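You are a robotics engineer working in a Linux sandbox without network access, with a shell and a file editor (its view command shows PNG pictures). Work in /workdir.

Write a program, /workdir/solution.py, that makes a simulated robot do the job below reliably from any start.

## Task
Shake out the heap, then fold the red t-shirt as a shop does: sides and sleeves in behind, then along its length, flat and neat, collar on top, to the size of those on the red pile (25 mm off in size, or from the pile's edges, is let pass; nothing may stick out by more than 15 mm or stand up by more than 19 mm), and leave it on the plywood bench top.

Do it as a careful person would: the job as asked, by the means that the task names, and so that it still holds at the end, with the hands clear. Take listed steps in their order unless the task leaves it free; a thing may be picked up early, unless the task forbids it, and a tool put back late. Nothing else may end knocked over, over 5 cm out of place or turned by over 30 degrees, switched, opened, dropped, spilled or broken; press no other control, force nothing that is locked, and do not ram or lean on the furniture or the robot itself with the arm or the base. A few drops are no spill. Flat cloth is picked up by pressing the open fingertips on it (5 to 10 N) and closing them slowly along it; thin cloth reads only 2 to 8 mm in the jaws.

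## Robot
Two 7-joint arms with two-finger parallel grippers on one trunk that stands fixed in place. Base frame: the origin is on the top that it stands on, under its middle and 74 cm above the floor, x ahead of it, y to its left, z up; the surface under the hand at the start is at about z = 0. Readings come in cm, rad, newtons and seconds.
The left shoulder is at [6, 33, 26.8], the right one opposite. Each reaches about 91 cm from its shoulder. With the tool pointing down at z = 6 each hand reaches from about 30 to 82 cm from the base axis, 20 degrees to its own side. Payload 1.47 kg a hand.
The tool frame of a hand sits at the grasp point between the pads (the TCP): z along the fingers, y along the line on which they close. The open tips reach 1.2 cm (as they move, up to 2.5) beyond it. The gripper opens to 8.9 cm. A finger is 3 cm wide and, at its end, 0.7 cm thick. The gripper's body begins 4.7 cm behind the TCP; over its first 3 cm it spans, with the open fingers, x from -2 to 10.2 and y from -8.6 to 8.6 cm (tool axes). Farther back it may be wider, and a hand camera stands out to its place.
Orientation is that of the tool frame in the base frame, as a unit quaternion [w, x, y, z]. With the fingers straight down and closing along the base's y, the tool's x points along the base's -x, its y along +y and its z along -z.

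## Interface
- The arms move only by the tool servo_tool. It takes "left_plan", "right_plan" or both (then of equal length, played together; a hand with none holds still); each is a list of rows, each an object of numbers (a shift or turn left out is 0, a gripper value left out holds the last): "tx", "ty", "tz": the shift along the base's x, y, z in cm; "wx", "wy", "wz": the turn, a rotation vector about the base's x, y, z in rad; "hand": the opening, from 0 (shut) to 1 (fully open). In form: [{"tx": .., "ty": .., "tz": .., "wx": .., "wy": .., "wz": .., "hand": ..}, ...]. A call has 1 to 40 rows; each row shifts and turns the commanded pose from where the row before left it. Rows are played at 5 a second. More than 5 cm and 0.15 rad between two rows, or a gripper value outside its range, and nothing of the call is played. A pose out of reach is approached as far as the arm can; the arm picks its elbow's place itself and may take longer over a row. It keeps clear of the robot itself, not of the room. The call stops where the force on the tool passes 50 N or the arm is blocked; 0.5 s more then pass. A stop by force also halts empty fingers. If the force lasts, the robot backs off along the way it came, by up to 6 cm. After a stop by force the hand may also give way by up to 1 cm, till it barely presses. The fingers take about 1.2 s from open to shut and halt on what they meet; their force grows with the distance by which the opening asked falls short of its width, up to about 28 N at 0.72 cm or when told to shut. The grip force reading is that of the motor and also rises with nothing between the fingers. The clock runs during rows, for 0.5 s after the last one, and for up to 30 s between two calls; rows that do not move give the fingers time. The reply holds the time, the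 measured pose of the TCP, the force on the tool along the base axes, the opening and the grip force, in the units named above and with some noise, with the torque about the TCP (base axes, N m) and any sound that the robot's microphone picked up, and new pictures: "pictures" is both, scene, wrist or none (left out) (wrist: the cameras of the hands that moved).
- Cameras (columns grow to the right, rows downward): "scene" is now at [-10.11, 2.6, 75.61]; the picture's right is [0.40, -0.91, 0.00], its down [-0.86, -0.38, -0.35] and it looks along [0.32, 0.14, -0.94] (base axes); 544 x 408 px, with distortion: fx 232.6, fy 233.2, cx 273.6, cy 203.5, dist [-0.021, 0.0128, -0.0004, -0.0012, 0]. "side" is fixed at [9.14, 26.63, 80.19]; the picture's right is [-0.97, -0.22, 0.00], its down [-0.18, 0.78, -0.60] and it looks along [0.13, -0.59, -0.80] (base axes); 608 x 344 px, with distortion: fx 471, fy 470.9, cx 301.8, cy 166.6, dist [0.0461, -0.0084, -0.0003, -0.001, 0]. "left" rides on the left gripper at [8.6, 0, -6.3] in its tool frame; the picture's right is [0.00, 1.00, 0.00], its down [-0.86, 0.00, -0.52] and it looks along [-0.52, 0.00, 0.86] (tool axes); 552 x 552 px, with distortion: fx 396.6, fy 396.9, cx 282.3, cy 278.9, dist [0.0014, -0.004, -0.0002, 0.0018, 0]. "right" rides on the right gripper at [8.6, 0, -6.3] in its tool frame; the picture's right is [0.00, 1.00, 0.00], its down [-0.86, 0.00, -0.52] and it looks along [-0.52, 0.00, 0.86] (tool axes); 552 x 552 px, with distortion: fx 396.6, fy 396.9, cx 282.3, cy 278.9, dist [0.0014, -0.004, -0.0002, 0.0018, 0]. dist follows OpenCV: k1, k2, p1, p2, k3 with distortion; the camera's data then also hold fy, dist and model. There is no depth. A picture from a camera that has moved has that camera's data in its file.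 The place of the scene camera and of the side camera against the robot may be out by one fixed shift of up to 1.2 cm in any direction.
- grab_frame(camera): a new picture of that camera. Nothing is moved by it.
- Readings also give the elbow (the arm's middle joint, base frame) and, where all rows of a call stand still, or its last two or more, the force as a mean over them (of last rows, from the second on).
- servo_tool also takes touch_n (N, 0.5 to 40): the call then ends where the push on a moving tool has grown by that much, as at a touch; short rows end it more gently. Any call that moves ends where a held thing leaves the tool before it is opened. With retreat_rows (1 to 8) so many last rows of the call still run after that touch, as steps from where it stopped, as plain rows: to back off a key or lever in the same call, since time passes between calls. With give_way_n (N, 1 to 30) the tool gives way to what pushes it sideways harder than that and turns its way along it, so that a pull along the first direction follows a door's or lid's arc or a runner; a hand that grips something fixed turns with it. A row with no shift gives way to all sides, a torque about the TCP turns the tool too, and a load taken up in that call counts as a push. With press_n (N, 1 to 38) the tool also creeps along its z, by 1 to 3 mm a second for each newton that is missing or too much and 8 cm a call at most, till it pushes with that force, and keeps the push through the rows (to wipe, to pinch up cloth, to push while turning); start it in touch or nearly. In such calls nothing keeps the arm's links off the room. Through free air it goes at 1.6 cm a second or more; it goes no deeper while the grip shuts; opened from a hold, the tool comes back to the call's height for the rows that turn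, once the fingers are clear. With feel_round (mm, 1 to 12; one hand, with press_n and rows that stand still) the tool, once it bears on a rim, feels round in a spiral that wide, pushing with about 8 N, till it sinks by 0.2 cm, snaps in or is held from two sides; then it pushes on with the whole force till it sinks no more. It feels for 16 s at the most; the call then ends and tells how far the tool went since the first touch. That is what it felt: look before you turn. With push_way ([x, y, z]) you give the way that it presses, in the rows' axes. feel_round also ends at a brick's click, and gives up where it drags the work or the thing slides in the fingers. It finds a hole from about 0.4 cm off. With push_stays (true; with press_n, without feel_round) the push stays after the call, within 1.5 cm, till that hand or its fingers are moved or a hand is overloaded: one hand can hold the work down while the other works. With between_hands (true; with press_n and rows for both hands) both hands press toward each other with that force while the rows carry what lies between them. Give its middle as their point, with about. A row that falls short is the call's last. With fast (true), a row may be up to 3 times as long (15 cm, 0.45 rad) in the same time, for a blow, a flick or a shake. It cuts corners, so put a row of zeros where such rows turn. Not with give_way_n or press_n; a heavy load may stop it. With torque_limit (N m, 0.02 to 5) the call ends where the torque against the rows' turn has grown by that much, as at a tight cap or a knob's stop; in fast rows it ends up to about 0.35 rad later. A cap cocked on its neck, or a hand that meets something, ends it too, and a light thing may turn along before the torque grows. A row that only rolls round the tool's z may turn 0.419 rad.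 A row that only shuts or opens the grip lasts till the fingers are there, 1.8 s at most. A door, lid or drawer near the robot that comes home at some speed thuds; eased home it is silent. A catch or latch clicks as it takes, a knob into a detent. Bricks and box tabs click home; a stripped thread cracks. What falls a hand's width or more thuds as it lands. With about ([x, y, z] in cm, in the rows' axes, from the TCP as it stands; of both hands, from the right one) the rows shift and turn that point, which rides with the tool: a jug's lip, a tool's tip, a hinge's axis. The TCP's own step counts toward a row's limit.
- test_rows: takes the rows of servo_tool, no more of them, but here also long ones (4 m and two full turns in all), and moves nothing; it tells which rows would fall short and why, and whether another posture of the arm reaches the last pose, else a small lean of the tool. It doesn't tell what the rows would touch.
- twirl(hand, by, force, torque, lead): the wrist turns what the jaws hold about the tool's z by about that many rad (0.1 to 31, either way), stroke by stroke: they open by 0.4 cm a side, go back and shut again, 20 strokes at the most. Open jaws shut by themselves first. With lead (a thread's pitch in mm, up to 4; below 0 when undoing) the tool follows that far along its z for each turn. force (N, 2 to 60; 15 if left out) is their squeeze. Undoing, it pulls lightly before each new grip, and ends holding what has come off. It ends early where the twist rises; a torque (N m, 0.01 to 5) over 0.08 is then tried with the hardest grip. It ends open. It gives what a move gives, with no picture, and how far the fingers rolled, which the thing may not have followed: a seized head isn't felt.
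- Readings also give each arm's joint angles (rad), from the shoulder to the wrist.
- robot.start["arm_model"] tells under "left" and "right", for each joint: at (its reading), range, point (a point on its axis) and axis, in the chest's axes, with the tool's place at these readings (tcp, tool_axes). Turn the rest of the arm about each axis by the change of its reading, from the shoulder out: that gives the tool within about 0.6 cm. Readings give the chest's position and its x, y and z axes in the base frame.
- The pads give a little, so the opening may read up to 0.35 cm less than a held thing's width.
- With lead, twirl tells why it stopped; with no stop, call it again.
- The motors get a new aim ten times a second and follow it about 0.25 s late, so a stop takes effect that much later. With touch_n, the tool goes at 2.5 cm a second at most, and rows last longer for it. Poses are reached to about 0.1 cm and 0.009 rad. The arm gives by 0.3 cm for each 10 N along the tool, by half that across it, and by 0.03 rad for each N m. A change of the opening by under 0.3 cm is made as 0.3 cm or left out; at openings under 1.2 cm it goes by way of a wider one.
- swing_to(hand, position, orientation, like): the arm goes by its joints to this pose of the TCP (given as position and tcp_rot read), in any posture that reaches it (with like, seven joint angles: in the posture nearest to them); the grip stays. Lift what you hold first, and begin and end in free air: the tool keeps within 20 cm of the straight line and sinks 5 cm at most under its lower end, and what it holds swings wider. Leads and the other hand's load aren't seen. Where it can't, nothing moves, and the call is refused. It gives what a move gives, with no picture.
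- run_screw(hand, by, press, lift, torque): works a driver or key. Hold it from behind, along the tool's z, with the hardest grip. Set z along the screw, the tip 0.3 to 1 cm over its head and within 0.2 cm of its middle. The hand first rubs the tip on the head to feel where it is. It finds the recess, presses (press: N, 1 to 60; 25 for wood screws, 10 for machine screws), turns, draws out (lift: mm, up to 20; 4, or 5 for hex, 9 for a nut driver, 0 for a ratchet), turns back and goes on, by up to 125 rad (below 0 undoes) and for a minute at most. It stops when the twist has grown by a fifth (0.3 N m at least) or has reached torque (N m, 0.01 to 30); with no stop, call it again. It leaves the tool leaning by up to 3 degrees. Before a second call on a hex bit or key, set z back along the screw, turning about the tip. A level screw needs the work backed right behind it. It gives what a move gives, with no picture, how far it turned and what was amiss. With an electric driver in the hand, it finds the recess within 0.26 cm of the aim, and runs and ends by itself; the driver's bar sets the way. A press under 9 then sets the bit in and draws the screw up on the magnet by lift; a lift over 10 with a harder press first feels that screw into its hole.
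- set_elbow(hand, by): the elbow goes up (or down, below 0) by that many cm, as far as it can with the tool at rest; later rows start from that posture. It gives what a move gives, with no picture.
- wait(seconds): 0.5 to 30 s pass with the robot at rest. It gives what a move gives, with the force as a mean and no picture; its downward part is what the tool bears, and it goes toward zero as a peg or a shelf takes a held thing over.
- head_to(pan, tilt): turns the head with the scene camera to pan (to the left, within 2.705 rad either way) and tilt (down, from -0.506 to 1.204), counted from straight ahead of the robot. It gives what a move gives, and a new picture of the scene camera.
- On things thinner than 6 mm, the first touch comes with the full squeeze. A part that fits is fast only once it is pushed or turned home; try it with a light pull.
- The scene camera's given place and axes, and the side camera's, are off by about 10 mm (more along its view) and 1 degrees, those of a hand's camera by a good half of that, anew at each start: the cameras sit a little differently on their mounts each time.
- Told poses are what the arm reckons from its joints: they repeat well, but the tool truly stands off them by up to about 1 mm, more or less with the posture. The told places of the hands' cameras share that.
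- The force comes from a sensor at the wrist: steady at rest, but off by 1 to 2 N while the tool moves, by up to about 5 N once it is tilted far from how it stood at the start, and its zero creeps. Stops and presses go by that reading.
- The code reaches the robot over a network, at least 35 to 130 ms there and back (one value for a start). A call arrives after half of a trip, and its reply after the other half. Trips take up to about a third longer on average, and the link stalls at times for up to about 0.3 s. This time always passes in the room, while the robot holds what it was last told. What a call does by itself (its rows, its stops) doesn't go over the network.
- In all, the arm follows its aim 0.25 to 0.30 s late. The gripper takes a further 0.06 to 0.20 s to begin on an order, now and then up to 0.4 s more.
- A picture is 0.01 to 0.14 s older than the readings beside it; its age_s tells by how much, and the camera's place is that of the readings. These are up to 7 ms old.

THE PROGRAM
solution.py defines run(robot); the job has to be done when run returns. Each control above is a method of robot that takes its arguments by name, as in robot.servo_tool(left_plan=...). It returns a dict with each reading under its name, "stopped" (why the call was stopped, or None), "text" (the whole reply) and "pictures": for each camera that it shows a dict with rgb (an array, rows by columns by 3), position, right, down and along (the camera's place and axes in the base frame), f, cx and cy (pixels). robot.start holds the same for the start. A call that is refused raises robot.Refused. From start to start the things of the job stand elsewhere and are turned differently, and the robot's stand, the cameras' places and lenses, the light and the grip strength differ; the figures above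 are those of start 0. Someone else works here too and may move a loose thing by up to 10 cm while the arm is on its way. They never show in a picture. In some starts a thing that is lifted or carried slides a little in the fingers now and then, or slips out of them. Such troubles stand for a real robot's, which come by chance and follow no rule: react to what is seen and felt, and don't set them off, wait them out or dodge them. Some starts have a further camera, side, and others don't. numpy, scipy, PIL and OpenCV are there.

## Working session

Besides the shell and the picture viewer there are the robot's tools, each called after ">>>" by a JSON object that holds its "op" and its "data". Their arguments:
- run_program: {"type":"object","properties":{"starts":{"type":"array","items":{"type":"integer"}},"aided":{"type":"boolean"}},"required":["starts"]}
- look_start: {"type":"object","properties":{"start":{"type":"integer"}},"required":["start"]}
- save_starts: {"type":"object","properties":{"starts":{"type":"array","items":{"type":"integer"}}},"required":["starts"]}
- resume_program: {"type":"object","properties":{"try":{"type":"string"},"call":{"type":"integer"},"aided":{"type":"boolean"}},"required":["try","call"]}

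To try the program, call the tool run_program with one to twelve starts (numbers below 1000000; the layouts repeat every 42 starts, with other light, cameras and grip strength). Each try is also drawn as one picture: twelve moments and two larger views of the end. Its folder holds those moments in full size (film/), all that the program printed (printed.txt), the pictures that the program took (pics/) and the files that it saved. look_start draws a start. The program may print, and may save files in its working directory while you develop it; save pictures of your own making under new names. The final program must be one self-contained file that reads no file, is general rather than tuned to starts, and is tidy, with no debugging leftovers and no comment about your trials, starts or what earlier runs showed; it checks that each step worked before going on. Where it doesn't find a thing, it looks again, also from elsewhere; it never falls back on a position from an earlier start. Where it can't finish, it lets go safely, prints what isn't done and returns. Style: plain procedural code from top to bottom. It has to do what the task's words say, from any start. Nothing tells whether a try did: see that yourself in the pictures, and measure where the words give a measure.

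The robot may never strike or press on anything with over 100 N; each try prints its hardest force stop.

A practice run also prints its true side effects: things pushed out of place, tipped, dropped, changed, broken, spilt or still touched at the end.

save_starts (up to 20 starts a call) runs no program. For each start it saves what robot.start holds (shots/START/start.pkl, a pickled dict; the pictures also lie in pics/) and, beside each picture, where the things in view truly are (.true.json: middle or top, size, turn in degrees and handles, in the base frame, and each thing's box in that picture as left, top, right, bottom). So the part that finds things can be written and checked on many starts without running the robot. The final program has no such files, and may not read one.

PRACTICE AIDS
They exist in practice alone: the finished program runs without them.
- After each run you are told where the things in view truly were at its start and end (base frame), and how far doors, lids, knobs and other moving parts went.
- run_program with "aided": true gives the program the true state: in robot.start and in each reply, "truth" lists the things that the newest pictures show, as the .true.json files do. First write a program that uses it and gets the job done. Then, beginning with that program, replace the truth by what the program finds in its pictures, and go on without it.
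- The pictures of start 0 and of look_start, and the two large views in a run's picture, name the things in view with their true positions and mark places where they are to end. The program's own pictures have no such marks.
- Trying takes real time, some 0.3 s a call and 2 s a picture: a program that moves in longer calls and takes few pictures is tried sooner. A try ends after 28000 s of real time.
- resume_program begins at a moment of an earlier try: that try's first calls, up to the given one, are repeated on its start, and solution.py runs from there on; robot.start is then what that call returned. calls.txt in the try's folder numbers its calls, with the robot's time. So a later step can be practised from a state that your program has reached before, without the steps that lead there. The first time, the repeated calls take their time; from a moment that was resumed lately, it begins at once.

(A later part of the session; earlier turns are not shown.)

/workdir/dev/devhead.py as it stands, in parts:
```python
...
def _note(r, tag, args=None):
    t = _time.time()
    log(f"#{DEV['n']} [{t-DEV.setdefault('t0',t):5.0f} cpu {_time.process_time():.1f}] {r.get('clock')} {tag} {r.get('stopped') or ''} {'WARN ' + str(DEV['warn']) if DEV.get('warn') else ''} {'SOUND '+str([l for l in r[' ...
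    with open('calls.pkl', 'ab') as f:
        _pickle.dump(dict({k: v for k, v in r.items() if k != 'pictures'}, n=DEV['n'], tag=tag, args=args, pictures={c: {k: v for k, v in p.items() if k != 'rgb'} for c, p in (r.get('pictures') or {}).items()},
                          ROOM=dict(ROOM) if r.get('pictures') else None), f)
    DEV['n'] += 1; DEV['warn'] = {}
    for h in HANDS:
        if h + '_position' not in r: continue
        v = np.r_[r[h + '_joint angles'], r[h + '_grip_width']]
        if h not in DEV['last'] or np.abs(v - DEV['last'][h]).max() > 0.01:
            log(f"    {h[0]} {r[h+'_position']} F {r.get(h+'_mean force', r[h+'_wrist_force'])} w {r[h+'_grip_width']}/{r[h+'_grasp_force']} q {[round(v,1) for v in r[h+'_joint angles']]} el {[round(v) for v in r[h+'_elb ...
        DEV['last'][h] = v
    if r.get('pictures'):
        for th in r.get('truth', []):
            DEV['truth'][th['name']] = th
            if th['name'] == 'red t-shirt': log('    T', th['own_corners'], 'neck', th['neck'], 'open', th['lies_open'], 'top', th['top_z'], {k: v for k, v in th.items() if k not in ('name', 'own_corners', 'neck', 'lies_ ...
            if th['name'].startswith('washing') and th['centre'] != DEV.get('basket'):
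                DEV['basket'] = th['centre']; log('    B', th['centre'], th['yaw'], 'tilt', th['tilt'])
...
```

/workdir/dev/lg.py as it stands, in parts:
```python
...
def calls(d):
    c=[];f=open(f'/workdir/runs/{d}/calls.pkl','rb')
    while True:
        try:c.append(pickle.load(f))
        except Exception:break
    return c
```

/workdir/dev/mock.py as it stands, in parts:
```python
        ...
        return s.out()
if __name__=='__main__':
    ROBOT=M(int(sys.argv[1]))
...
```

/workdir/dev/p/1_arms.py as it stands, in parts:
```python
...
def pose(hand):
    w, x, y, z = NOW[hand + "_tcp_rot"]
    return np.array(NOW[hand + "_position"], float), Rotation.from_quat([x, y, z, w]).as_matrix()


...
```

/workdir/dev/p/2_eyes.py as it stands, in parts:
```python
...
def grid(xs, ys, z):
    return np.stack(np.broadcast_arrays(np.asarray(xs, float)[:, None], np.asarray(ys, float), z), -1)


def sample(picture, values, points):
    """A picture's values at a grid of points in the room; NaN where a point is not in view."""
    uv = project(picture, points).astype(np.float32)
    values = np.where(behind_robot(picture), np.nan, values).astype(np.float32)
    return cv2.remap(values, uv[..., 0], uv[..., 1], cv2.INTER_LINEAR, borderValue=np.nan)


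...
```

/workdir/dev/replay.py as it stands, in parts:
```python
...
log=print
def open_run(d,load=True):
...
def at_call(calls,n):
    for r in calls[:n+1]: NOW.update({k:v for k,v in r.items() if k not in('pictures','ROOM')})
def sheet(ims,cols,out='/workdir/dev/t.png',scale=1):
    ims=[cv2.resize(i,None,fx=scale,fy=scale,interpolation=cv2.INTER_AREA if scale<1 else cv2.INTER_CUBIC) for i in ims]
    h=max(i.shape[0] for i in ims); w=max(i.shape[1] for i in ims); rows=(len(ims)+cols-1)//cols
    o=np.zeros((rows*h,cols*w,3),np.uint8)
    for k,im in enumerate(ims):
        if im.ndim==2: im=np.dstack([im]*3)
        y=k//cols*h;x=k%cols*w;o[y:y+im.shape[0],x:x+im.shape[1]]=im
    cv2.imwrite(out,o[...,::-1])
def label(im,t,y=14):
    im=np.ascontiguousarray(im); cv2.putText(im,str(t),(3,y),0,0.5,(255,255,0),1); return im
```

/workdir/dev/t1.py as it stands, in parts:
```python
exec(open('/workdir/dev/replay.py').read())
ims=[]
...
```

```bash
cd /workdir; for s in 0 1 2 15 17 21 5 6 11 19 23 39; do echo "=== $s"; grep -E "^\{|MISHAP|STATE|  length|  grip|front up|flap|strip|REFUSED|stopped in" runs/012_start$s/log.txt | grep -v 'as much as was' | sed 's/np.float64//g' | cut -c1-150 | tr '\n' '|' | sed 's/  */ /g'; echo; done
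```

```text
=== 0
{'jaws': 1, 'lean': 0.6, 'inset': 3.5, 'peak': 10.0}|STATE 42.9 []| grip left H0 4.6| grip right S1 10.1| length 63.20034381322933 {'left': (20.0), 'right': (32.0)}| grip left H1 16.7| grip right S1 26.2|MISHAP the shirt does not hang by a hem corner and the sleeve across from it|STATE 99.9 ['left', 'right']| grip left H0 1.8| length 61.40347798155015 {'left': (19.0), 'right': (37.0)}| grip left H1 12.0| grip right S1 30.4|MISHAP the shirt does not hang by a hem corner and the sleeve across from it|STATE 122.8 ['left', 'right']| grip right S1 11.3| length 64.34513846561296 {'left': (20.5), 'right': (33.5)}| grip left H1 14.3| grip right S1 29.7|MISHAP the shirt does not hang by a hem corner and the sleeve across from it|STATE 147.3 ['left', 'right']| grip left H0 0.6| length 71.3094123652406 {'left': (8.5), 'right': (18.5)}| grip left H0 0.7| grip right S1 28.0| grip left H0 2.2| length 69.33554292123848 {'left': (17.0), 'right': (19.0)}| grip left H0 2.3| grip right S1 27.3|MISHAP the shirt does not hang by its sleeves|
=== 1
{'jaws': 2, 'lean': 0.6, 'inset': 3.5, 'peak': 10.0}|STATE 42.8 []| grip left H1 3.2| grip right S0 2.2| length 73.77887727758628 {'left': (15.0), 'right': (12.5)}| grip left H1 3.2| grip right S0 2.2|MISHAP the shirt does not hang by a hem corner and the sleeve across from it|STATE 95.3 ['left', 'right']| grip left H1 3.1| length 77.51537109294333 {'left': (15.5), 'right': (25.5)}| grip left H1 2.9| grip right S0 1.9| grip left S1 2.4| length 68.9733148899454 {'left': (41.0), 'right': (8.5)}| grip left S1 2.5| grip right S0 1.5|MISHAP the shirt does not hang by its sleeves|STATE 144.3 ['left', 'right']| grip right S0 2.1| length 66.87048362792605 {'left': (43.0), 'right': (38.5)}| grip left S1 2.5| grip right S0 2.0|MISHAP the shirt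 does not hang by a hem corner and the sleeve across from it|
=== 2
{'jaws': 0, 'lean': 0.6, 'inset': 2.2, 'peak': 6.0}|STATE 47.6 []|MISHAP the fingers did not catch the heap|STATE 62.5 []| grip left S1 2.5| grip right H0 3.2| length 77.37200729892938 {'left': (27.0), 'right': (11.5)}| grip left S1 2.5| grip right H0 3.2| grip left S0 1.1| length 49.19185325168268 {'left': (49.0), 'right': (43.5)}| grip left S0 1.1| grip right H0 3.1| front up False| flap left 11.802100273083845| flap right 0.0676468581879206| strip 58.91397538270902 31.931062375777707 arm 22.56224012842907 apart 34.729591943912034|
=== 15
{'jaws': 1, 'lean': 0.6, 'inset': 2.2, 'peak': 10.0}|STATE 41.0 []| grip left H0 3.2| grip right S1 2.5| length 74.67885468632443 {'left': (10.5), 'right': (24.0)}| grip left H0 3.2| grip right S1 2.5| grip left S0 2.0| length 65.39093223568082 {'left': (42.0), 'right': (42.0)}| grip left S0 2.0| grip right S1 2.4| grip right H0 1.6| length 44.96310263361827 {'left': (49.0), 'right': (49.0)}| grip left S0 1.9| grip right H0 1.8| front up False| flap left 12.128657312177818| flap right 2.4968340014985806| strip 50.05054047105068 29.0703606899199 arm 31.84653586745971 apart 23.956211328093495|
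=== 17
{'jaws': 1, 'lean': 0.0, 'inset': 3.5, 'peak': 10.0}|STATE 44.3 []| grip left S1 2.1| grip right H0 2.8| length 71.61409902729707 {'left': (26.0), 'right': (35.0)}| grip left S1 2.0| grip right H0 2.9|MISHAP the shirt's corner does not lie where it was put down|STATE 100.0 ['right']| grip left S1 3.0| length 74.7728163404829 {'left': (26.5), 'right': (16.5)}| grip left S1 3.0| grip right H0 3.0| grip left S0 2.1| length 49.30677259911573 {'left': (49.0), 'right': (34.5)}| grip left S0 2.1| grip right H0 2.9| front up False|MISHAP the fingers did not catch the shirt's near side|
=== 21
{'jaws': 2, 'lean': 0.6, 'inset': 3.5, 'peak': 16.0}|STATE 43.8 []| grip left H0 2.8|#26 [ 782 cpu 3.4] 74.6 29rows look_at<take_corner<take_lowest stopped in row 8 (left hand): the force on the tool passed its limit at 50 N (the read|MISHAP a move stopped in row 8 (left hand): the force on the tool passed its limit at 50 N (the readings are from after the stop)|STATE 75.5 ['left']| grip right S1 2.3| length 72.89771099511023 {'left': (11.5), 'right': (20.0)}| grip left H0 3.0| grip right S1 2.1| grip left H0 3.6| length 68.56662602298809 {'left': (20.0), 'right': (21.5)}| grip left H0 3.8| grip right S1 1.9|MISHAP the shirt does not hang by its sleeves|STATE 124.1 ['left', 'right']| grip right S1 4.2| length 68.39053444424903 {'left': (30.5), 'right': (20.0)}| grip left H0 2.7| grip right S1 11.0| grip left H1 1.0| length 55.69076371156058 {'left': (43.0), 'right': (11.5)}| grip left H1 7.4| grip right S1 10.3| front up False| flap left 1.8561948475770755| flap right -17.801460290472416|MISHAP the right arm has no room|
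=== 5
{'jaws': 1, 'lean': 0.6, 'inset': 3.5, 'peak': 10.0}|STATE 40.2 []| grip left S1 0.6| grip right H0 3.2| length 76.252852065083 {'left': (27.5), 'right': (13.0)}| grip left S1 0.6| grip right H0 3.1| grip left S0 0.9| length 48.34684717629636 {'left': (49.0), 'right': (44.0)}| grip left S0 1.1| grip right H0 3.0| front up False| flap left 11.646267713268756| flap right 0.8319869611688695| strip 62.58033507401957 31.001668366102002 arm 29.728935190272384 apart 24.252784822190428|
=== 6
{'jaws': 0, 'lean': 0.0, 'inset': 3.5, 'peak': 6.0}|STATE 40.0 []| grip left S1 2.2|MISHAP the fingers did not catch the shirt's corner|STATE 100.3 ['left']| grip right S0 0.9| length 64.39720464766481 {'left': (46.0), 'right': (42.0)}| grip left S1 2.1| grip right S0 1.3|MISHAP the shirt does not hang by a hem corner and the sleeve across from it|STATE 126.3 ['left', 'right']| grip left H1 1.4| length 61.54313291053662 {'left': (39.0), 'right': (23.0)}| grip left H1 8.0| grip right S0 3.1|MISHAP the shirt does not hang by a hem corner and the sleeve across from it|STATE 147.5 ['left', 'right']| grip right S0 3.7| length 38.3914679414921 {'left': (49.0), 'right': (49.0)}| grip left H1 8.7| grip right H0 8.0|MISHAP the shirt does not hang by a hem corner and the sleeve across from it|
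=== 11
{'jaws': 0, 'lean': 0.0, 'inset': 2.2, 'peak': 6.0}|STATE 43.4 []|MISHAP the fingers did not catch the heap|STATE 54.5 []| grip right H0 2.5| grip left S1 1.6| length 71.81103468828049 {'left': (26.0), 'right': (20.0)}| grip left S1 2.6| grip right H0 2.4| grip right H1 2.2| length 54.151731854563124 {'left': (39.5), 'right': (45.0)}| grip left S1 1.9| grip right S0 2.3| grip left H0 1.8| length 44.39454485932367 {'left': (45.0), 'right': (49.0)}| grip left H0 1.6| grip right S0 2.3| front up True| flap left 6.161392322261033| flap right 8.923430005777472| strip 51.75 29.5 arm 28.316123094705954 apart 24.966654731594193|
=== 19
{'jaws': 2, 'lean': 0.6, 'inset': 2.2, 'peak': 6.0}|STATE 41.8 []| grip right S1 1.5| grip left H0 3.8| length 74.48791764774259 {'left': (14.5), 'right': (21.5)}| grip left H0 3.8| grip right S1 1.4| grip right S0 0.6| length 47.29785337540857 {'left': (38.5), 'right': (49.0)}| grip left H0 3.8| grip right S0 0.7| front up True| length 39.224110671795536 {'left': (49.0), 'right': (43.0)}| grip left H1 4.9| grip right S1 5.4|MISHAP not the side|
=== 23
{'jaws': 1, 'lean': 0.0, 'inset': 2.2, 'peak': 6.0}|STATE 38.2 []| grip left H0 10.4|MISHAP the shirt was not seen|STATE 105.0 ['left']| grip right H1 6.7| length 42.885241721195555 {'left': (49.0), 'right': (48.0)}| grip left H0 12.5| grip right H1 10.9|MISHAP the shirt does not hang by a hem corner and the sleeve across from it|STATE 125.9 ['left', 'right']| grip left S0 3.0| length 62.24857739850761 {'left': (34.0), 'right': (26.0)}| grip left S0 2.6| grip right H1 12.7|MISHAP the shirt does not hang by a hem corner and the sleeve across from it|
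=== 39
{'jaws': 1, 'lean': 0.6, 'inset': 3.5, 'peak': 10.0}|STATE 41.6 []| grip left H0 3.0| grip right S1 2.1| length 70.8959005030809 {'left': (19.5), 'right': (17.5)}| grip left H0 2.9| grip right S1 2.1|MISHAP the shirt does not hang by a hem corner and the sleeve across from it|STATE 93.6 ['left', 'right']| grip left H0 2.6| length 75.99806228087812 {'left': (11.5), 'right': (21.0)}| grip left H0 2.7| grip right S1 1.8| grip left S0 0.5| length 65.75715828617776 {'left': (44.0), 'right': (41.0)}| grip left S0 0.4| grip right S1 1.7| grip right H0 2.4| length 45.459126766946085 {'left': (49.0), 'right': (41.0)}| grip left S0 0.5| grip right H0 2.4| front up False| flap left 11.502482152882557| flap right 0.9396941710919471| strip 48.9000583769899 32.00339109664404 arm 29.095654598130196 apart 24.187394126233237|
```

```bash
cd /workdir; cat dev/replay.py; cat dev/lg.py; ls runs/012_start15/pics | tail -60 | tr '\n' ' '; sed -n '/^#4[4-9]/,$p' runs/012_start15/log.txt | cut -c1-190
```

```text
"""load pictures of a run as the program sees them: calls = open_run('009_start1'); calls[n]['pictures'][cam]"""
import json,re,ast,cv2,numpy as np,pickle,os,glob,sys
os.makedirs('/tmp/mock',exist_ok=True); _src=open('/workdir/solution.py').read(); os.chdir('/tmp/mock')
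exec(_src)
log=print
def open_run(d,load=True):
    d=d if d.startswith('/') else '/workdir/runs/'+d
    calls=[]
    with open(d+'/calls.pkl','rb') as f:
        while True:
            try: calls.append(pickle.load(f))
            except Exception: break
    files={c:sorted(glob.glob(d+f'/pics/*_{c}.png')) for c in ('left','right','scene','side')}
    cur={}
    for r in calls:
        cur=dict(cur,**{k:v for k,v in r.items() if k not in('pictures','ROOM')})
        r['T']=next((t for t in r.get('truth',[]) if t['name']=='red t-shirt'),None)
        for c,p in r['pictures'].items():
            f=files[c].pop(0) if files[c] else None
            p.update(name=c,readings=cur,file=f,n=r['n'])
            if load and f: p['rgb']=cv2.imread(f)[...,::-1].copy()
    NOW.update(calls[0]); ROOM.clear(); ROOM.update([r['ROOM'] for r in calls if r['ROOM'] is not None][-1])
    return calls
def at_call(calls,n):
    for r in calls[:n+1]: NOW.update({k:v for k,v in r.items() if k not in('pictures','ROOM')})
def sheet(ims,cols,out='/workdir/dev/t.png',scale=1):
    ims=[cv2.resize(i,None,fx=scale,fy=scale,interpolation=cv2.INTER_AREA if scale<1 else cv2.INTER_CUBIC) for i in ims]
    h=max(i.shape[0] for i in ims); w=max(i.shape[1] for i in ims); rows=(len(ims)+cols-1)//cols
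    o=np.zeros((rows*h,cols*w,3),np.uint8)
    for k,im in enumerate(ims):
        if im.ndim==2: im=np.dstack([im]*3)
        y=k//cols*h;x=k%cols*w;o[y:y+im.shape[0],x:x+im.shape[1]]=im
    cv2.imwrite(out,o[...,::-1])
def label(im,t,y=14):
    im=np.ascontiguousarray(im); cv2.putText(im,str(t),(3,y),0,0.5,(255,255,0),1); return im
import pickle,glob,numpy as np
def calls(d):
    c=[];f=open(f'/workdir/runs/{d}/calls.pkl','rb')
    while True:
        try:c.append(pickle.load(f))
        except Exception:break
    return c
059_scene.json 059_scene.png 060_left.json 060_left.png 060_right.json 060_right.png 060_scene.json 060_scene.png 061_left.json 061_left.png 061_right.json 061_right.png 061_scene.json 061_scene.png 062_left.json 062_left.png 062_right.json 062_right.png 062_scene.json 062_scene.png 063_left.json 063_left.png 063_right.json 063_right.png 064_left.json 064_left.png 064_right.json 064_right.png 064_scene.json 064_scene.png 065_left.json 065_left.png 065_right.json 065_right.png 065_scene.json 065_scene.png 066_left.json 066_left.png 066_right.json 066_right.png 066_scene.json 066_scene.png 067_left.json 067_left.png 067_right.json 067_right.png 067_scene.json 067_scene.png 068_left.json 068_left.png 068_right.json 068_right.png 068_scene.json 068_scene.png 070_left.json 070_left.png 070_right.json 070_right.png 071_scene.json 071_scene.png #44 [ 1996 cpu 6.5] 136.9 11rows shake   
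    l [43.19, 11.53, 71.47] F [-0.5, -0.6, -0.8] w 0.35/25.6 q [0.4, -0.1, 0.5, 1.0, -0.7, 1.7, -0.2] el [6, 30, 56] off 1 tilt 52
    r [43.61, -26.73, 71.2] F [-0.1, 0.3, -0.7] w 0.44/25.8 q [-0.0, -0.2, 0.6, 1.1, -0.8, 1.9, 1.0] el [6, -30, 56] off 2 tilt 52
#45 [ 2033 cpu 6.5] 138.9 28rows shake stopped in row 7 (left hand): the force on the tool changed by as much as was asked; the commanded pose now lies on the row's line, as far along as the
    l [43.15, 14.01, 71.49] F [0.0, -2.8, -0.7] w 0.35/25.6 q [0.3, -0.2, 0.4, 1.1, -0.7, 1.6, -0.2] el [4, 31, 57] off 2 tilt 52
    r [43.55, -29.15, 71.23] F [-0.3, 2.3, -0.9] w 0.44/25.6 q [-0.0, -0.2, 0.5, 1.1, -0.8, 1.8, 0.9] el [4, -30, 56] off 3 tilt 52
    T [[46.5, -31.2, 70.1], [46.3, -36.0, 28.8], [46.9, -2.6, 9.0], [44.4, 15.6, 68.6]] neck [50.7, -1.2, 42.7] open 0.1 top 73.2 
  length 44.96310263361827 {'left': np.float64(49.0), 'right': np.float64(49.0)}
  grip left S0 1.9
  grip right H0 1.8
#46 [ 2075 cpu 6.6] 140.8 5rows shake   
    l [43.13, 13.1, 71.53] F [-0.4, -1.7, -1.0] w 0.35/26.2 q [0.3, -0.2, 0.5, 1.1, -0.7, 1.6, -0.2] el [5, 31, 56] off 2 tilt 52
    r [43.57, -28.24, 71.23] F [-0.2, 1.4, -0.9] w 0.44/25.9 q [-0.1, -0.2, 0.6, 1.1, -0.8, 1.8, 0.9] el [5, -30, 56] off 3 tilt 52
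    T [[46.5, -30.4, 70.0], [46.1, -35.9, 28.6], [47.4, -3.3, 7.9], [44.5, 14.7, 68.7]] neck [50.2, -1.4, 41.1] open 0.1 top 73.0 
#47 [ 2156 cpu 7.5] 144.8 12rows lay_and_fold  WARN {'l pole/5': 2.0, 'r walls': 2.0} 
    l [33.85, 9.85, 45.98] F [0.0, -1.2, -1.0] w 0.33/26.3 q [0.4, -0.3, 0.2, 1.7, 0.1, 1.8, -0.2] el [2, 33, 56] off 2 tilt 0
    r [28.92, -31.49, 45.9] F [0.0, 1.0, -0.3] w 0.44/25.8 q [0.0, -0.4, 0.2, 1.8, -0.2, 2.2, 0.9] el [-1, -32, 56] off 4 tilt 26
    T [[29.1, -33.3, 42.2], [28.6, -34.8, 0.3], [23.7, -6.3, 0.1], [32.6, 10.9, 42.9]] neck [37.5, -2.9, 12.4] open 0.15 top 45.2 
#48 [ 2234 cpu 7.6] 147.9 12rows lay_and_fold   
    l [64.81, 6.2, 21.8] F [-0.3, -1.1, -0.4] w 0.33/25.4 q [0.4, 0.3, 0.2, 1.8, -0.9, 0.7, -0.1] el [19, 27, 53] off 1 tilt 39
    r [62.18, -35.2, 14.7] F [-0.3, 1.0, 0.2] w 0.44/25.6 q [-0.1, 0.3, 0.1, 2.0, -0.2, 0.7, 1.2] el [19, -34, 54] off 1 tilt 13
    T [[63.8, -36.7, 11.0], [32.1, -34.5, 0.5], [23.7, -6.3, 0.1], [65.9, 8.1, 19.3]] neck [47.7, -2.0, 0.2] open 0.49 top 21.1 
#49 [ 2310 cpu 7.7] 151.3 10rows lay_and_fold   
    l [48.25, 6.26, 3.59] F [0.3, -0.6, 0.0] w 0.33/25.8 q [0.6, 0.4, 0.1, 2.3, -1.5, 0.6, 0.7] el [18, 24, 52] off 1 tilt 39
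    r [58.4, -35.01, 4.3] F [0.0, 0.3, 1.3] w 0.4/25.9 q [-0.1, 0.4, 0.1, 2.1, -0.5, 0.5, 0.9] el [23, -34, 52] off 1 tilt 13
    T [[60.2, -35.9, 1.1], [33.6, -35.4, 0.7], [23.6, -6.3, 0.1], [49.5, 8.1, 0.8]] neck [48.3, -2.3, 0.2] open 0.47 top 6.7 
#50 [ 2359 cpu 7.8] 156.1 14rows look_down   
    l [43.18, 5.34, 47.96] F [0.2, 0.3, -0.3] w 3.52/0.1 q [0.6, 0.2, 0.2, 1.0, -0.3, 2.0, 2.0] el [15, 26, 54] off 1 tilt 13
    r [41.55, -17.98, 47.87] F [0.1, -0.6, 0.2] w 3.52/0.0 q [0.0, -0.2, 0.4, 1.6, -0.1, 1.8, 1.5] el [4, -31, 56] off 3 tilt 13
    T [[60.3, -35.0, 1.1], [33.6, -35.4, 0.7], [23.6, -6.3, 0.1], [49.1, 5.7, 0.2]] neck [48.1, -2.7, 0.2] open 0.47 top 6.7 
  front up False
  near corner right [ 34.8 -38.    0. ] [0.8 0.6 0. ] across 32.42544156563088 along -35.53006559510493
  near corner left [22.2 -1.   0. ] [ 0.8 -0.6  0. ] across 41.93850969754028 along 2.348048556431733
#51 [ 2387 cpu 7.9] 159.2 8rows pinch<take_near_side<fold_near_side   
    l [23.34, -2.51, 3.34] F [0.2, 0.3, 0.2] w 4.51/0.0 q [0.9, 0.2, 0.3, 2.4, -0.5, 0.7, 2.4] el [12, 24, 54] off 2 tilt 13
    r [36.49, -37.5, 3.44] F [-0.4, -0.4, 3.0] w 4.51/0.5 q [-0.0, -0.0, -0.2, 2.7, 0.3, 0.6, 0.6] el [11, -34, 56] off 0 tilt 13
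    T [[60.2, -35.0, 1.2], [33.9, -35.3, 1.3], [23.6, -6.3, 0.1], [49.1, 5.7, 0.2]] neck [48.1, -2.7, 0.2] open 0.47 top 5.4 
#52 [ 2456 cpu 8.0] 162.4 4rows pinch<take_near_side<fold_near_side   
    l [23.47, -2.81, 3.22] F [1.13, -0.38, 6.16] w 0.48/16.9 q [0.9, 0.2, 0.3, 2.4, -0.5, 0.7, 2.4] el [12, 23, 54] off 2 tilt 13
    r [36.56, -37.55, 3.07] F [-0.11, -0.63, 5.54] w 0.48/16.9 q [-0.0, 0.0, -0.2, 2.7, 0.3, 0.6, 0.6] el [11, -34, 56] off 0 tilt 13
    T [[59.8, -34.9, 1.2], [34.4, -35.5, 1.6], [22.3, -5.2, 0.1], [49.1, 5.7, 0.3]] neck [48.1, -2.7, 0.2] open 0.47 top 5.4 
  flap left 12.128657312177818
  flap right 2.4968340014985806
#53 [ 2508 cpu 8.4] 164.8 7rows fold_near_side   
    l [34.51, -1.42, 11.7] F [0.2, -0.2, -0.5] w 0.44/16.3 q [0.5, 0.3, 0.3, 2.0, 0.2, 1.2, 2.2] el [18, 25, 53] off 2 tilt 26
    r [39.3, -36.57, 5.53] F [-0.1, -0.9, 0.1] w 0.44/16.9 q [0.1, 0.2, -0.1, 2.3, -0.1, 1.1, 1.4] el [17, -33, 55] off 1 tilt 26
    T [[59.8, -34.9, 1.1], [37.0, -34.5, 4.0], [30.6, -3.7, 8.3], [49.1, 5.7, 0.2]] neck [48.1, -2.7, 0.2] open 0.42 top 11.2 
#54 [ 2544 cpu 8.4] 166.6 6rows fold_near_side   
    l [49.06, -0.28, 3.95] F [-0.2, -0.4, 1.7] w 0.48/16.7 q [0.4, 0.8, 0.2, 1.4, 0.1, 1.3, 2.1] el [28, 22, 44] off 2 tilt 27
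    r [42.24, -36.34, 3.95] F [-1.0, -0.7, 2.9] w 0.48/16.4 q [0.1, 0.3, -0.1, 2.2, -0.1, 1.1, 1.4] el [20, -32, 53] off 1 tilt 26
    T [[59.9, -34.9, 1.1], [40.0, -34.4, 2.5], [46.4, -1.7, 3.7], [49.7, 5.8, 0.1]] neck [48.6, -2.8, 0.1] open 0.36 top 6.1 
#55 [ 2597 cpu 8.5] 170.8 11rows look_down   
    l [43.2, 5.27, 47.59] F [0.1, 0.4, 0.1] w 3.48/0.0 q [0.6, 0.2, 0.2, 1.1, -0.2, 2.0, 2.0] el [14, 26, 54] off 1 tilt 13
    r [41.54, -17.87, 47.88] F [-0.3, -0.5, 0.2] w 3.48/0.0 q [0.3, -0.2, 0.2, 1.6, -0.2, 1.8, 1.5] el [5, -32, 56] off 1 tilt 13
    T [[60.0, -34.9, 1.2], [38.3, -34.7, 3.6], [44.8, -2.1, 4.3], [49.8, 5.7, 0.2]] neck [48.6, -2.7, 0.2] open 0.37 top 5.5 
#56 [ 2624 cpu 8.7] 175.1 14rows pinch<fold_length  WARN {'r long': 1} 
    l [38.46, 2.83, 3.24] F [0.2, 0.6, 0.3] w 6.49/0.1 q [0.6, 0.3, 0.2, 2.4, -0.1, 0.5, 0.8] el [16, 25, 54] off 1 tilt 0
    r [62.9, 3.07, 3.39] F [0.2, -0.6, 1.1] w 6.49/0.1 q [0.3, 1.0, 0.4, 1.1, -0.1, 1.1, -1.8] el [32, -23, 37] off 4 tilt 13
    T [[60.0, -34.9, 1.2], [38.3, -34.7, 3.6], [44.3, -2.3, 4.1], [49.7, 5.7, 0.3]] neck [48.6, -2.8, 0.2] open 0.37 top 5.4 
#57 [ 2695 cpu 8.8] 178.5 4rows pinch<fold_length   
    l [38.74, 2.64, 3.17] F [0.12, -0.62, 6.34] w 0.73/15.9 q [0.6, 0.3, 0.2, 2.3, -0.1, 0.5, 0.8] el [16, 25, 54] off 1 tilt 1
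    r [63.06, 3.09, 3.49] F [-1.49, -1.93, 6.68] w 0.77/23.0 q [0.3, 1.0, 0.4, 1.1, -0.1, 1.1, -1.8] el [32, -23, 37] off 4 tilt 13
    T [[60.7, -34.0, 1.2], [37.5, -33.7, 3.7], [44.4, -1.2, 4.1], [50.6, 7.0, 0.8]] neck [49.8, -1.1, 0.2] open 0.38 top 5.5 
  strip 50.05054047105068 29.0703606899199 arm 31.84653586745971 apart 23.956211328093495
#58 [ 2773 cpu 9.7] 182.7 10rows fold_length   
    l [39.5, 31.1, 7.97] F [1.4, 0.4, -0.3] w 0.68/14.7 q [0.2, -0.1, -0.0, 2.6, -0.3, 0.7, 0.7] el [8, 33, 57] off 0 tilt 13
    r [62.93, 29.62, 7.0] F [-1.3, -0.7, -0.1] w 0.64/20.9 q [0.6, 1.3, 0.5, 0.9, 0.4, 0.3, -0.6] el [30, -15, 30] off 4 tilt 52
    T [[61.9, -2.2, 1.2], [38.7, -3.9, 4.3], [45.6, 28.0, 4.7], [53.3, 35.6, 5.8]] neck [51.1, 31.0, 0.2] open 0.35 top 10.3 
#59 [ 2830 cpu 9.8] 186.3 10rows fold_length   
    l [39.39, -1.93, 13.69] F [0.5, 0.6, -0.5] w 0.68/14.9 q [0.6, 0.5, 0.3, 1.7, -0.4, 1.4, 1.1] el [19, 21, 51] off 3 tilt 26
    r [63.41, -3.47, 11.98] F [-0.6, -0.4, -0.5] w 0.59/20.0 q [-0.6, 1.2, 1.1, 1.7, 0.7, 0.7, -1.6] el [31, -46, 36] off 18 tilt 78
    T [[62.0, -2.2, 1.1], [38.6, -4.1, 4.3], [43.9, 1.9, 1.3], [58.8, -8.6, 2.2]] neck [50.8, 4.6, 6.0] open 0.2 top 14.6 
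#60 [ 2875 cpu 9.8] 188.5 8rows fold_length   
    l [39.15, -31.3, 4.23] F [1.1, 0.5, 0.4] w 0.68/14.1 q [0.8, 1.0, 0.4, 1.2, -0.6, 0.9, 0.6] el [23, 11, 38] off 5 tilt 13
    r [63.44, -33.76, 3.31] F [-1.8, 0.0, 6.7] w 0.64/21.1 q [-0.9, 1.0, 0.7, 1.6, 0.3, 1.1, -1.6] el [26, -51, 39] off 11 tilt 53
    T [[60.9, -15.3, 1.6], [36.7, -25.6, 1.0], [44.4, -23.5, 1.4], [58.8, -28.1, 0.1]] neck [50.5, -25.4, 4.6] open 0.24 top 5.4 
#61 [ 2896 cpu 9.9] 189.7 set_elbow look_down   
    r [63.46, -33.81, 3.26] F [-2.4, -0.2, 6.9] w 0.64/21.1 q [-0.6, 0.9, 0.3, 1.5, 0.7, 1.2, -1.8] el [29, -45, 41] off 5 tilt 53
#62 [ 2952 cpu 10.0] 194.5 12rows look_down   
    l [44.88, 4.95, 46.54] F [0.1, -0.6, -0.4] w 3.48/0.1 q [-0.2, -0.1, 0.5, 1.6, 0.5, 1.5, -1.2] el [7, 30, 56] off 2 tilt 26
    r [44.9, -40.84, 46.35] F [0.1, -0.3, 0.1] w 3.52/0.2 q [-0.7, -0.1, 0.3, 1.5, 0.4, 1.9, -1.9] el [9, -34, 56] off 1 tilt 26
    T [[60.9, -15.3, 1.6], [36.7, -25.7, 1.3], [44.4, -23.3, 1.4], [58.9, -28.1, 0.1]] neck [50.6, -24.0, 3.5] open 0.25 top 6.9 
#63 [ 2953 cpu 10.0] None grab_frame    
    T [[60.9, -15.3, 1.6], [36.7, -25.7, 1.3], [44.4, -23.3, 1.4], [58.9, -28.1, 0.1]] neck [50.6, -24.0, 3.5] open 0.25 top 6.9 
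```

View /workdir/runs/012_start15/film.png

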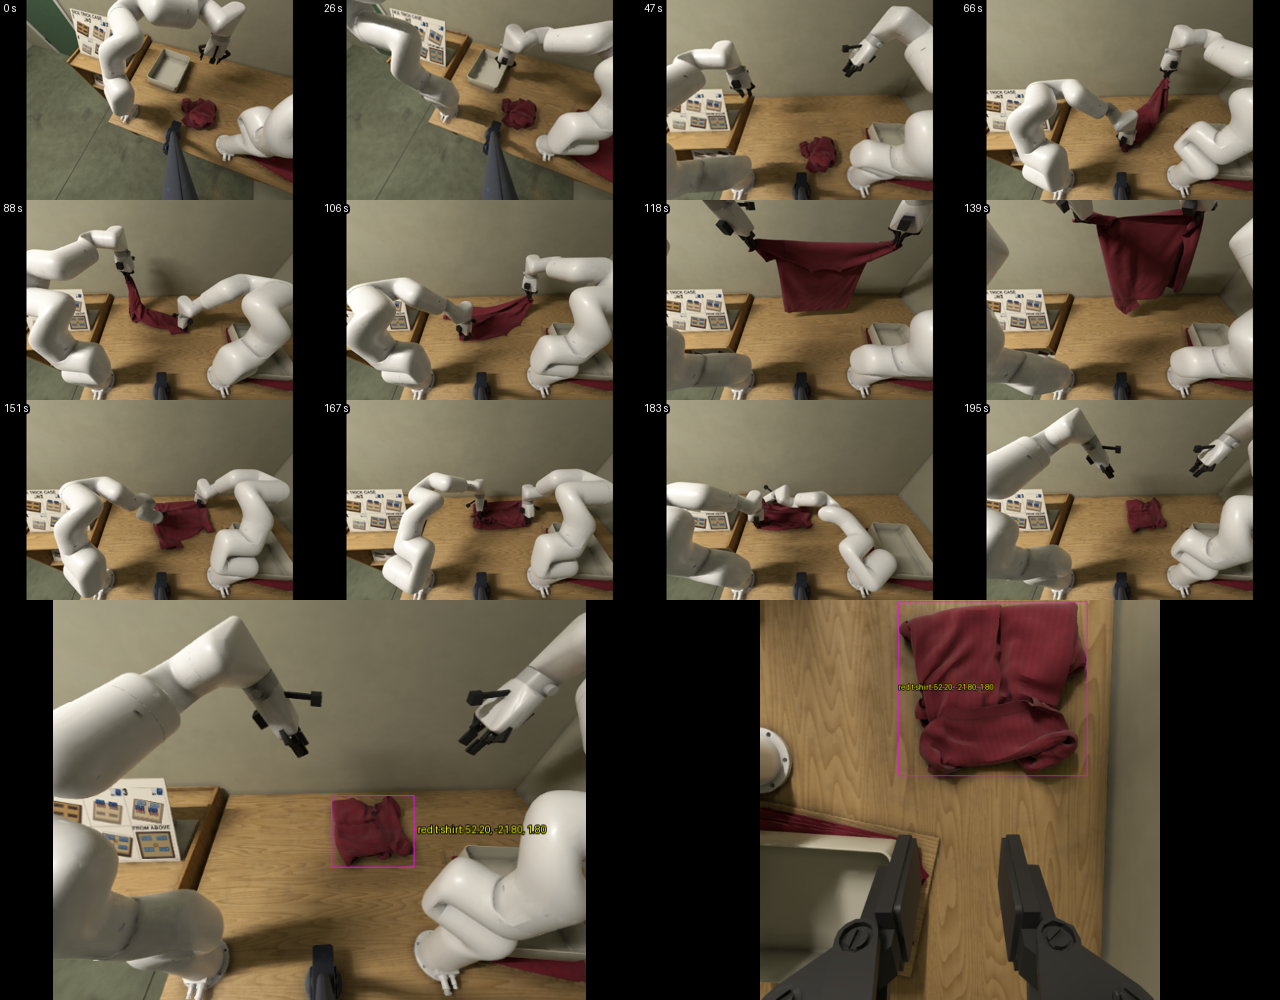

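```bash
cd /workdir; cat > dev/tops.py <<'E'
"""python3 dev/tops.py RUN 'start:call,call ...' | start:@tagpart  -> top views"""
exec(open('/workdir/dev/replay.py').read())
def top(r,xr=(10,76),yr=None,step=0.2,z=0.5,cams=('left','right')):
    ps=[p for c,p in r['pictures'].items() if c in cams]
    c=r['T']['centre'][1] if r['T'] else np.mean([p['position'][1] for p in ps])
    yr=yr or (c+42,c-42)
    pts=grid(np.arange(xr[1],xr[0],-step),np.arange(yr[0],yr[1],-step),z)
    L=np.array([np.dstack([sample(p,p['rgb'][...,k].astype(np.float32),pts) for k in range(3)]) for p in ps])
    d=np.array([np.linalg.norm(pts-np.array(p['position']),axis=-1) for p in ps])+1e3*np.isnan(L[...,0])
    im=np.nan_to_num(np.take_along_axis(L,d.argmin(0)[None,...,None],0)[0]); im=np.ascontiguousarray((255*(im/255)**0.7).astype(np.uint8))
    if r['T']:
        for nm,q in zip(['H0','H1','S1','S0','N'],r['T']['own_corners']+[r['T']['neck']]):
            u=(int((yr[0]-q[1])/step),int((xr[1]-q[0])/step)); cv2.circle(im,u,2,(0,255,255),-1); cv2.putText(im,nm,(u[0]+3,u[1]),0,0.35,(0,255,255),1)
    return im
if __name__=='__main__':
    run_=sys.argv[1]; ims=[]
    for a in sys.argv[2].split():
        s,w=a.split(':'); calls=open_run(f'{run_}_start{s}')
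        ns=[r['n'] for r in calls if w[1:] in r['tag'] and ('left' in r['pictures'] or 'right' in r['pictures'])] if w[0]=='@' else [int(x) for x in w.split(',')]
        if w[0]=='@': ns=ns[int(os.environ.get('SKIP',0)):]
        for n in ns:
            r=calls[n]; at_call(calls,n)
            if os.environ.get('CAM'): ims+=[label(r['pictures'][c]['rgb'],f'{s} #{n} {c} {r["tag"]}') for c in os.environ['CAM'].split(',') if c in r['pictures']]
            else: ims.append(label(top(r,step=float(os.environ.get('STEP',0.2))),f'{s} #{n} {r["tag"]}'))
    sheet(ims,int(os.environ.get('COLS',4)),scale=float(os.environ.get('SC',1)))
E
cat > /tmp/q.sh <<'E'
for s in "$@"; do echo -n "$s: "; grep -E '^#.*rows look_down' /workdir/runs/012_start$s/log.txt | cut -d' ' -f1 | tr '\n' ' '; echo; done
E
bash /tmp/q.sh 2 15 5 11 39 17 19 21
```

```text
2: #22 #30 #55 #61 #67 
15: #18 #50 #55 #62 
5: #18 #42 #47 #53 
11: #18 #23 #53 #58 #64 
39: #18 #61 #66 #72 
17: #19 #54 
19: #18 #47 
21: #19 #58 
```

```bash
cd /workdir; export OPENBLAS_NUM_THREADS=1; COLS=4 python3 dev/tops.py 012 '2:55,61,67 17:54 15:50,55,62 19:47 5:42,47,53 21:58 11:53,58,64 39:61'
```

```text
(no output)
```

View /workdir/dev/t.png

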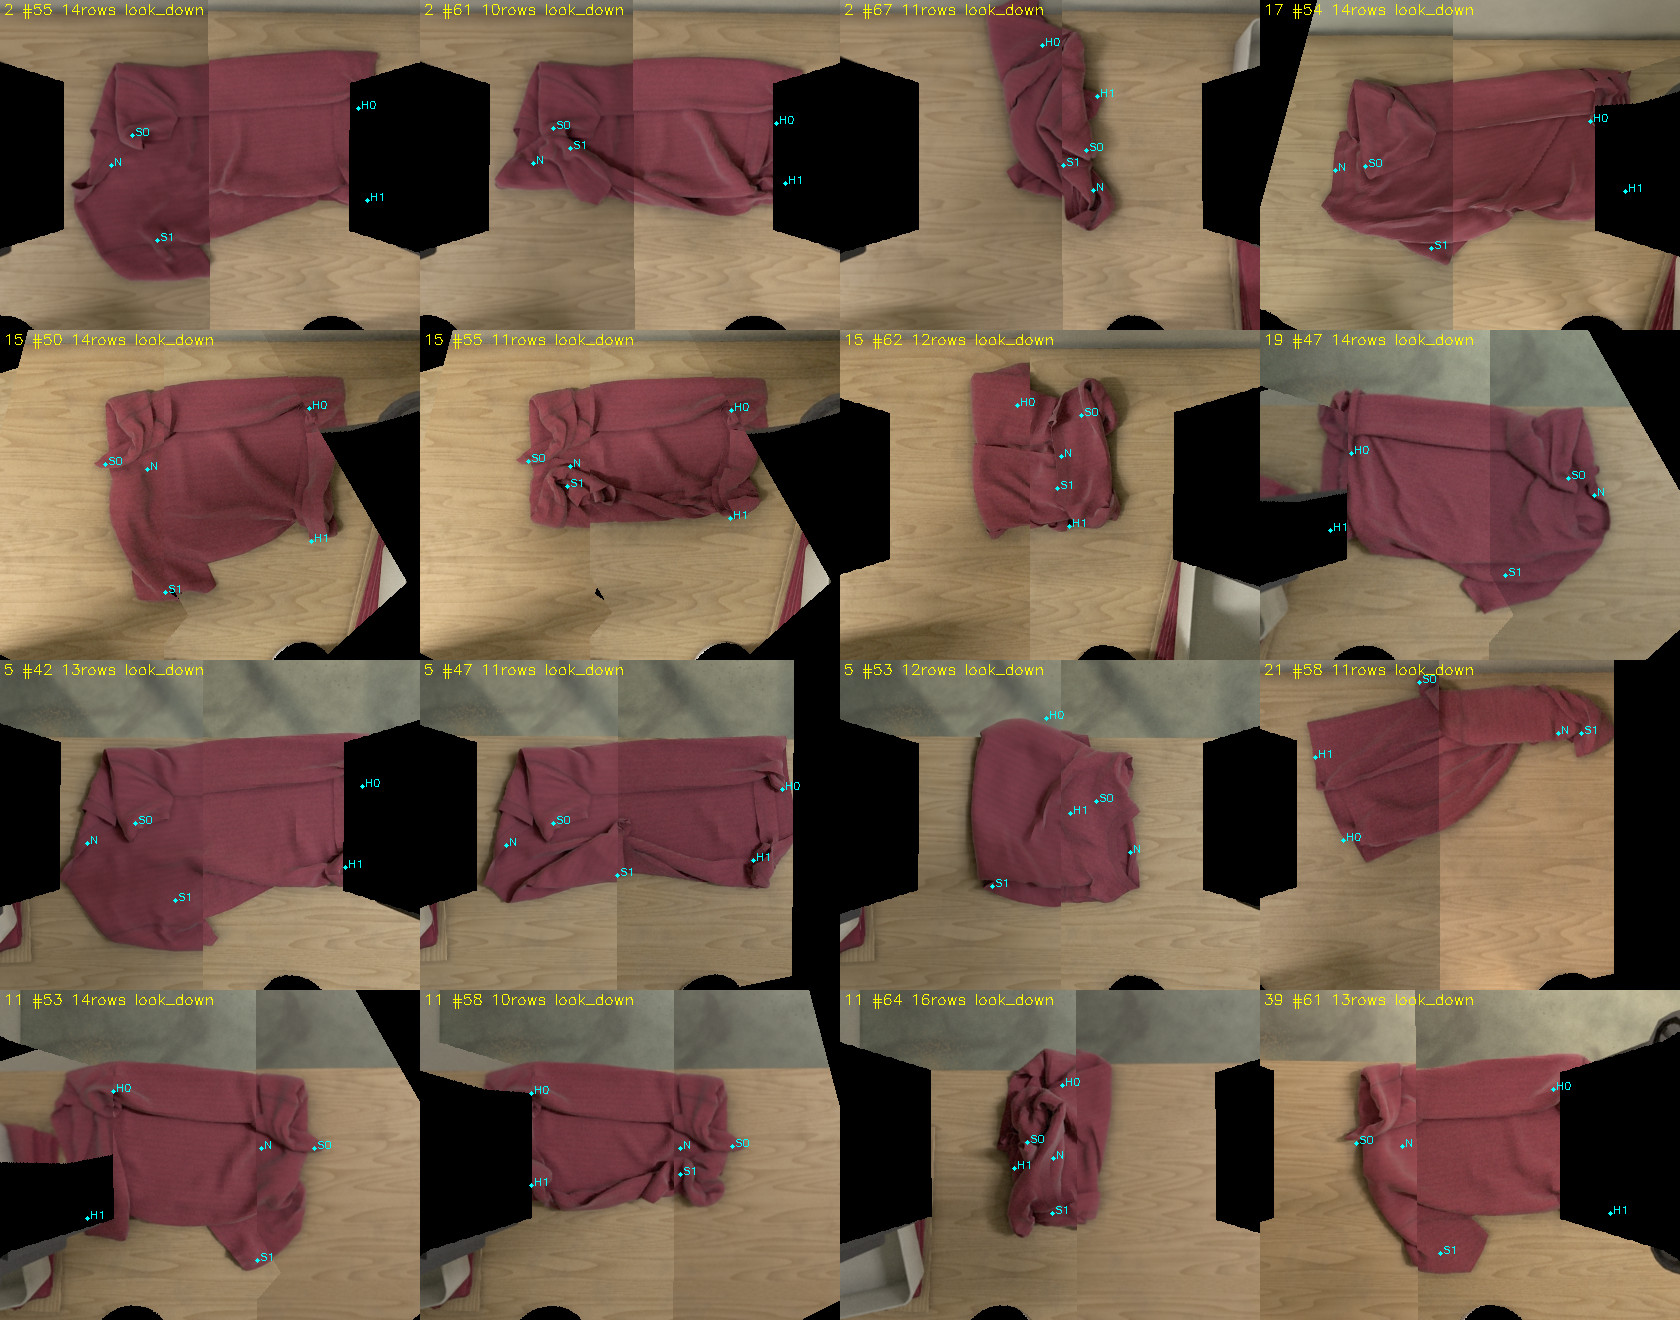

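```bash
which gcc g++ cc clang tcc rustc go as ld node java; nproc; free -g | head -2; python3 -V; python3 -m pip list 2>/dev/null | head -60; lscpu | grep -E 'Model name|Flags' | cut -c1-900
```

```text
2
               total        used        free      shared  buff/cache   available
Mem:               3           0           3           0           0           3
Python 3.13.15which: no gcc in (/usr/local/sbin:/usr/local/bin:/usr/sbin:/usr/bin:/sbin:/bin)
which: no g++ in (/usr/local/sbin:/usr/local/bin:/usr/sbin:/usr/bin:/sbin:/bin)
which: no cc in (/usr/local/sbin:/usr/local/bin:/usr/sbin:/usr/bin:/sbin:/bin)
which: no clang in (/usr/local/sbin:/usr/local/bin:/usr/sbin:/usr/bin:/sbin:/bin)
which: no tcc in (/usr/local/sbin:/usr/local/bin:/usr/sbin:/usr/bin:/sbin:/bin)
which: no rustc in (/usr/local/sbin:/usr/local/bin:/usr/sbin:/usr/bin:/sbin:/bin)
which: no go in (/usr/local/sbin:/usr/local/bin:/usr/sbin:/usr/bin:/sbin:/bin)
which: no as in (/usr/local/sbin:/usr/local/bin:/usr/sbin:/usr/bin:/sbin:/bin)
which: no ld in (/usr/local/sbin:/usr/local/bin:/usr/sbin:/usr/bin:/sbin:/bin)
which: no node in (/usr/local/sbin:/usr/local/bin:/usr/sbin:/usr/bin:/sbin:/bin)
which: no java in (/usr/local/sbin:/usr/local/bin:/usr/sbin:/usr/bin:/sbin:/bin)
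bash: lscpu: command not found
```

```bash
cd /workdir; export OPENBLAS_NUM_THREADS=1; for d in runs/*; do grep -oE 'open 0\.(6|7|8|9)[0-9]*|open 1' $d/log.txt 2>/dev/null | sort | tail -1 | sed "s|^|$d |"; done; head -c 2500 runs/012_start15/pics/070_left.json
```

```text
runs/010_start0 open 0.68
runs/010_start15 open 0.6
runs/010_start17 open 0.62
runs/010_start21 open 0.63
runs/012_start2 open 0.63
{"position": [44.83, 0.03, 56.0], "right": [-1.0, -0.0035, 0.0005], "down": [-0.0035, 0.9962, 0.0869], "along": [-0.0008, 0.0869, -0.9962], "f": 396.6, "cx": 282.3, "cy": 278.9, "fy": 396.9, "dist": [0.0014, -0.004, -0.0002, 0.0018, 0], "model": "radial", "age_s": 0.029}
```

```bash
cd /workdir; export OPENBLAS_NUM_THREADS=1; STEP=0.125 COLS=3 python3 dev/tops.py 010 '0:60 15:37,56 17:65 21:52'
```

```text
(no output)
```

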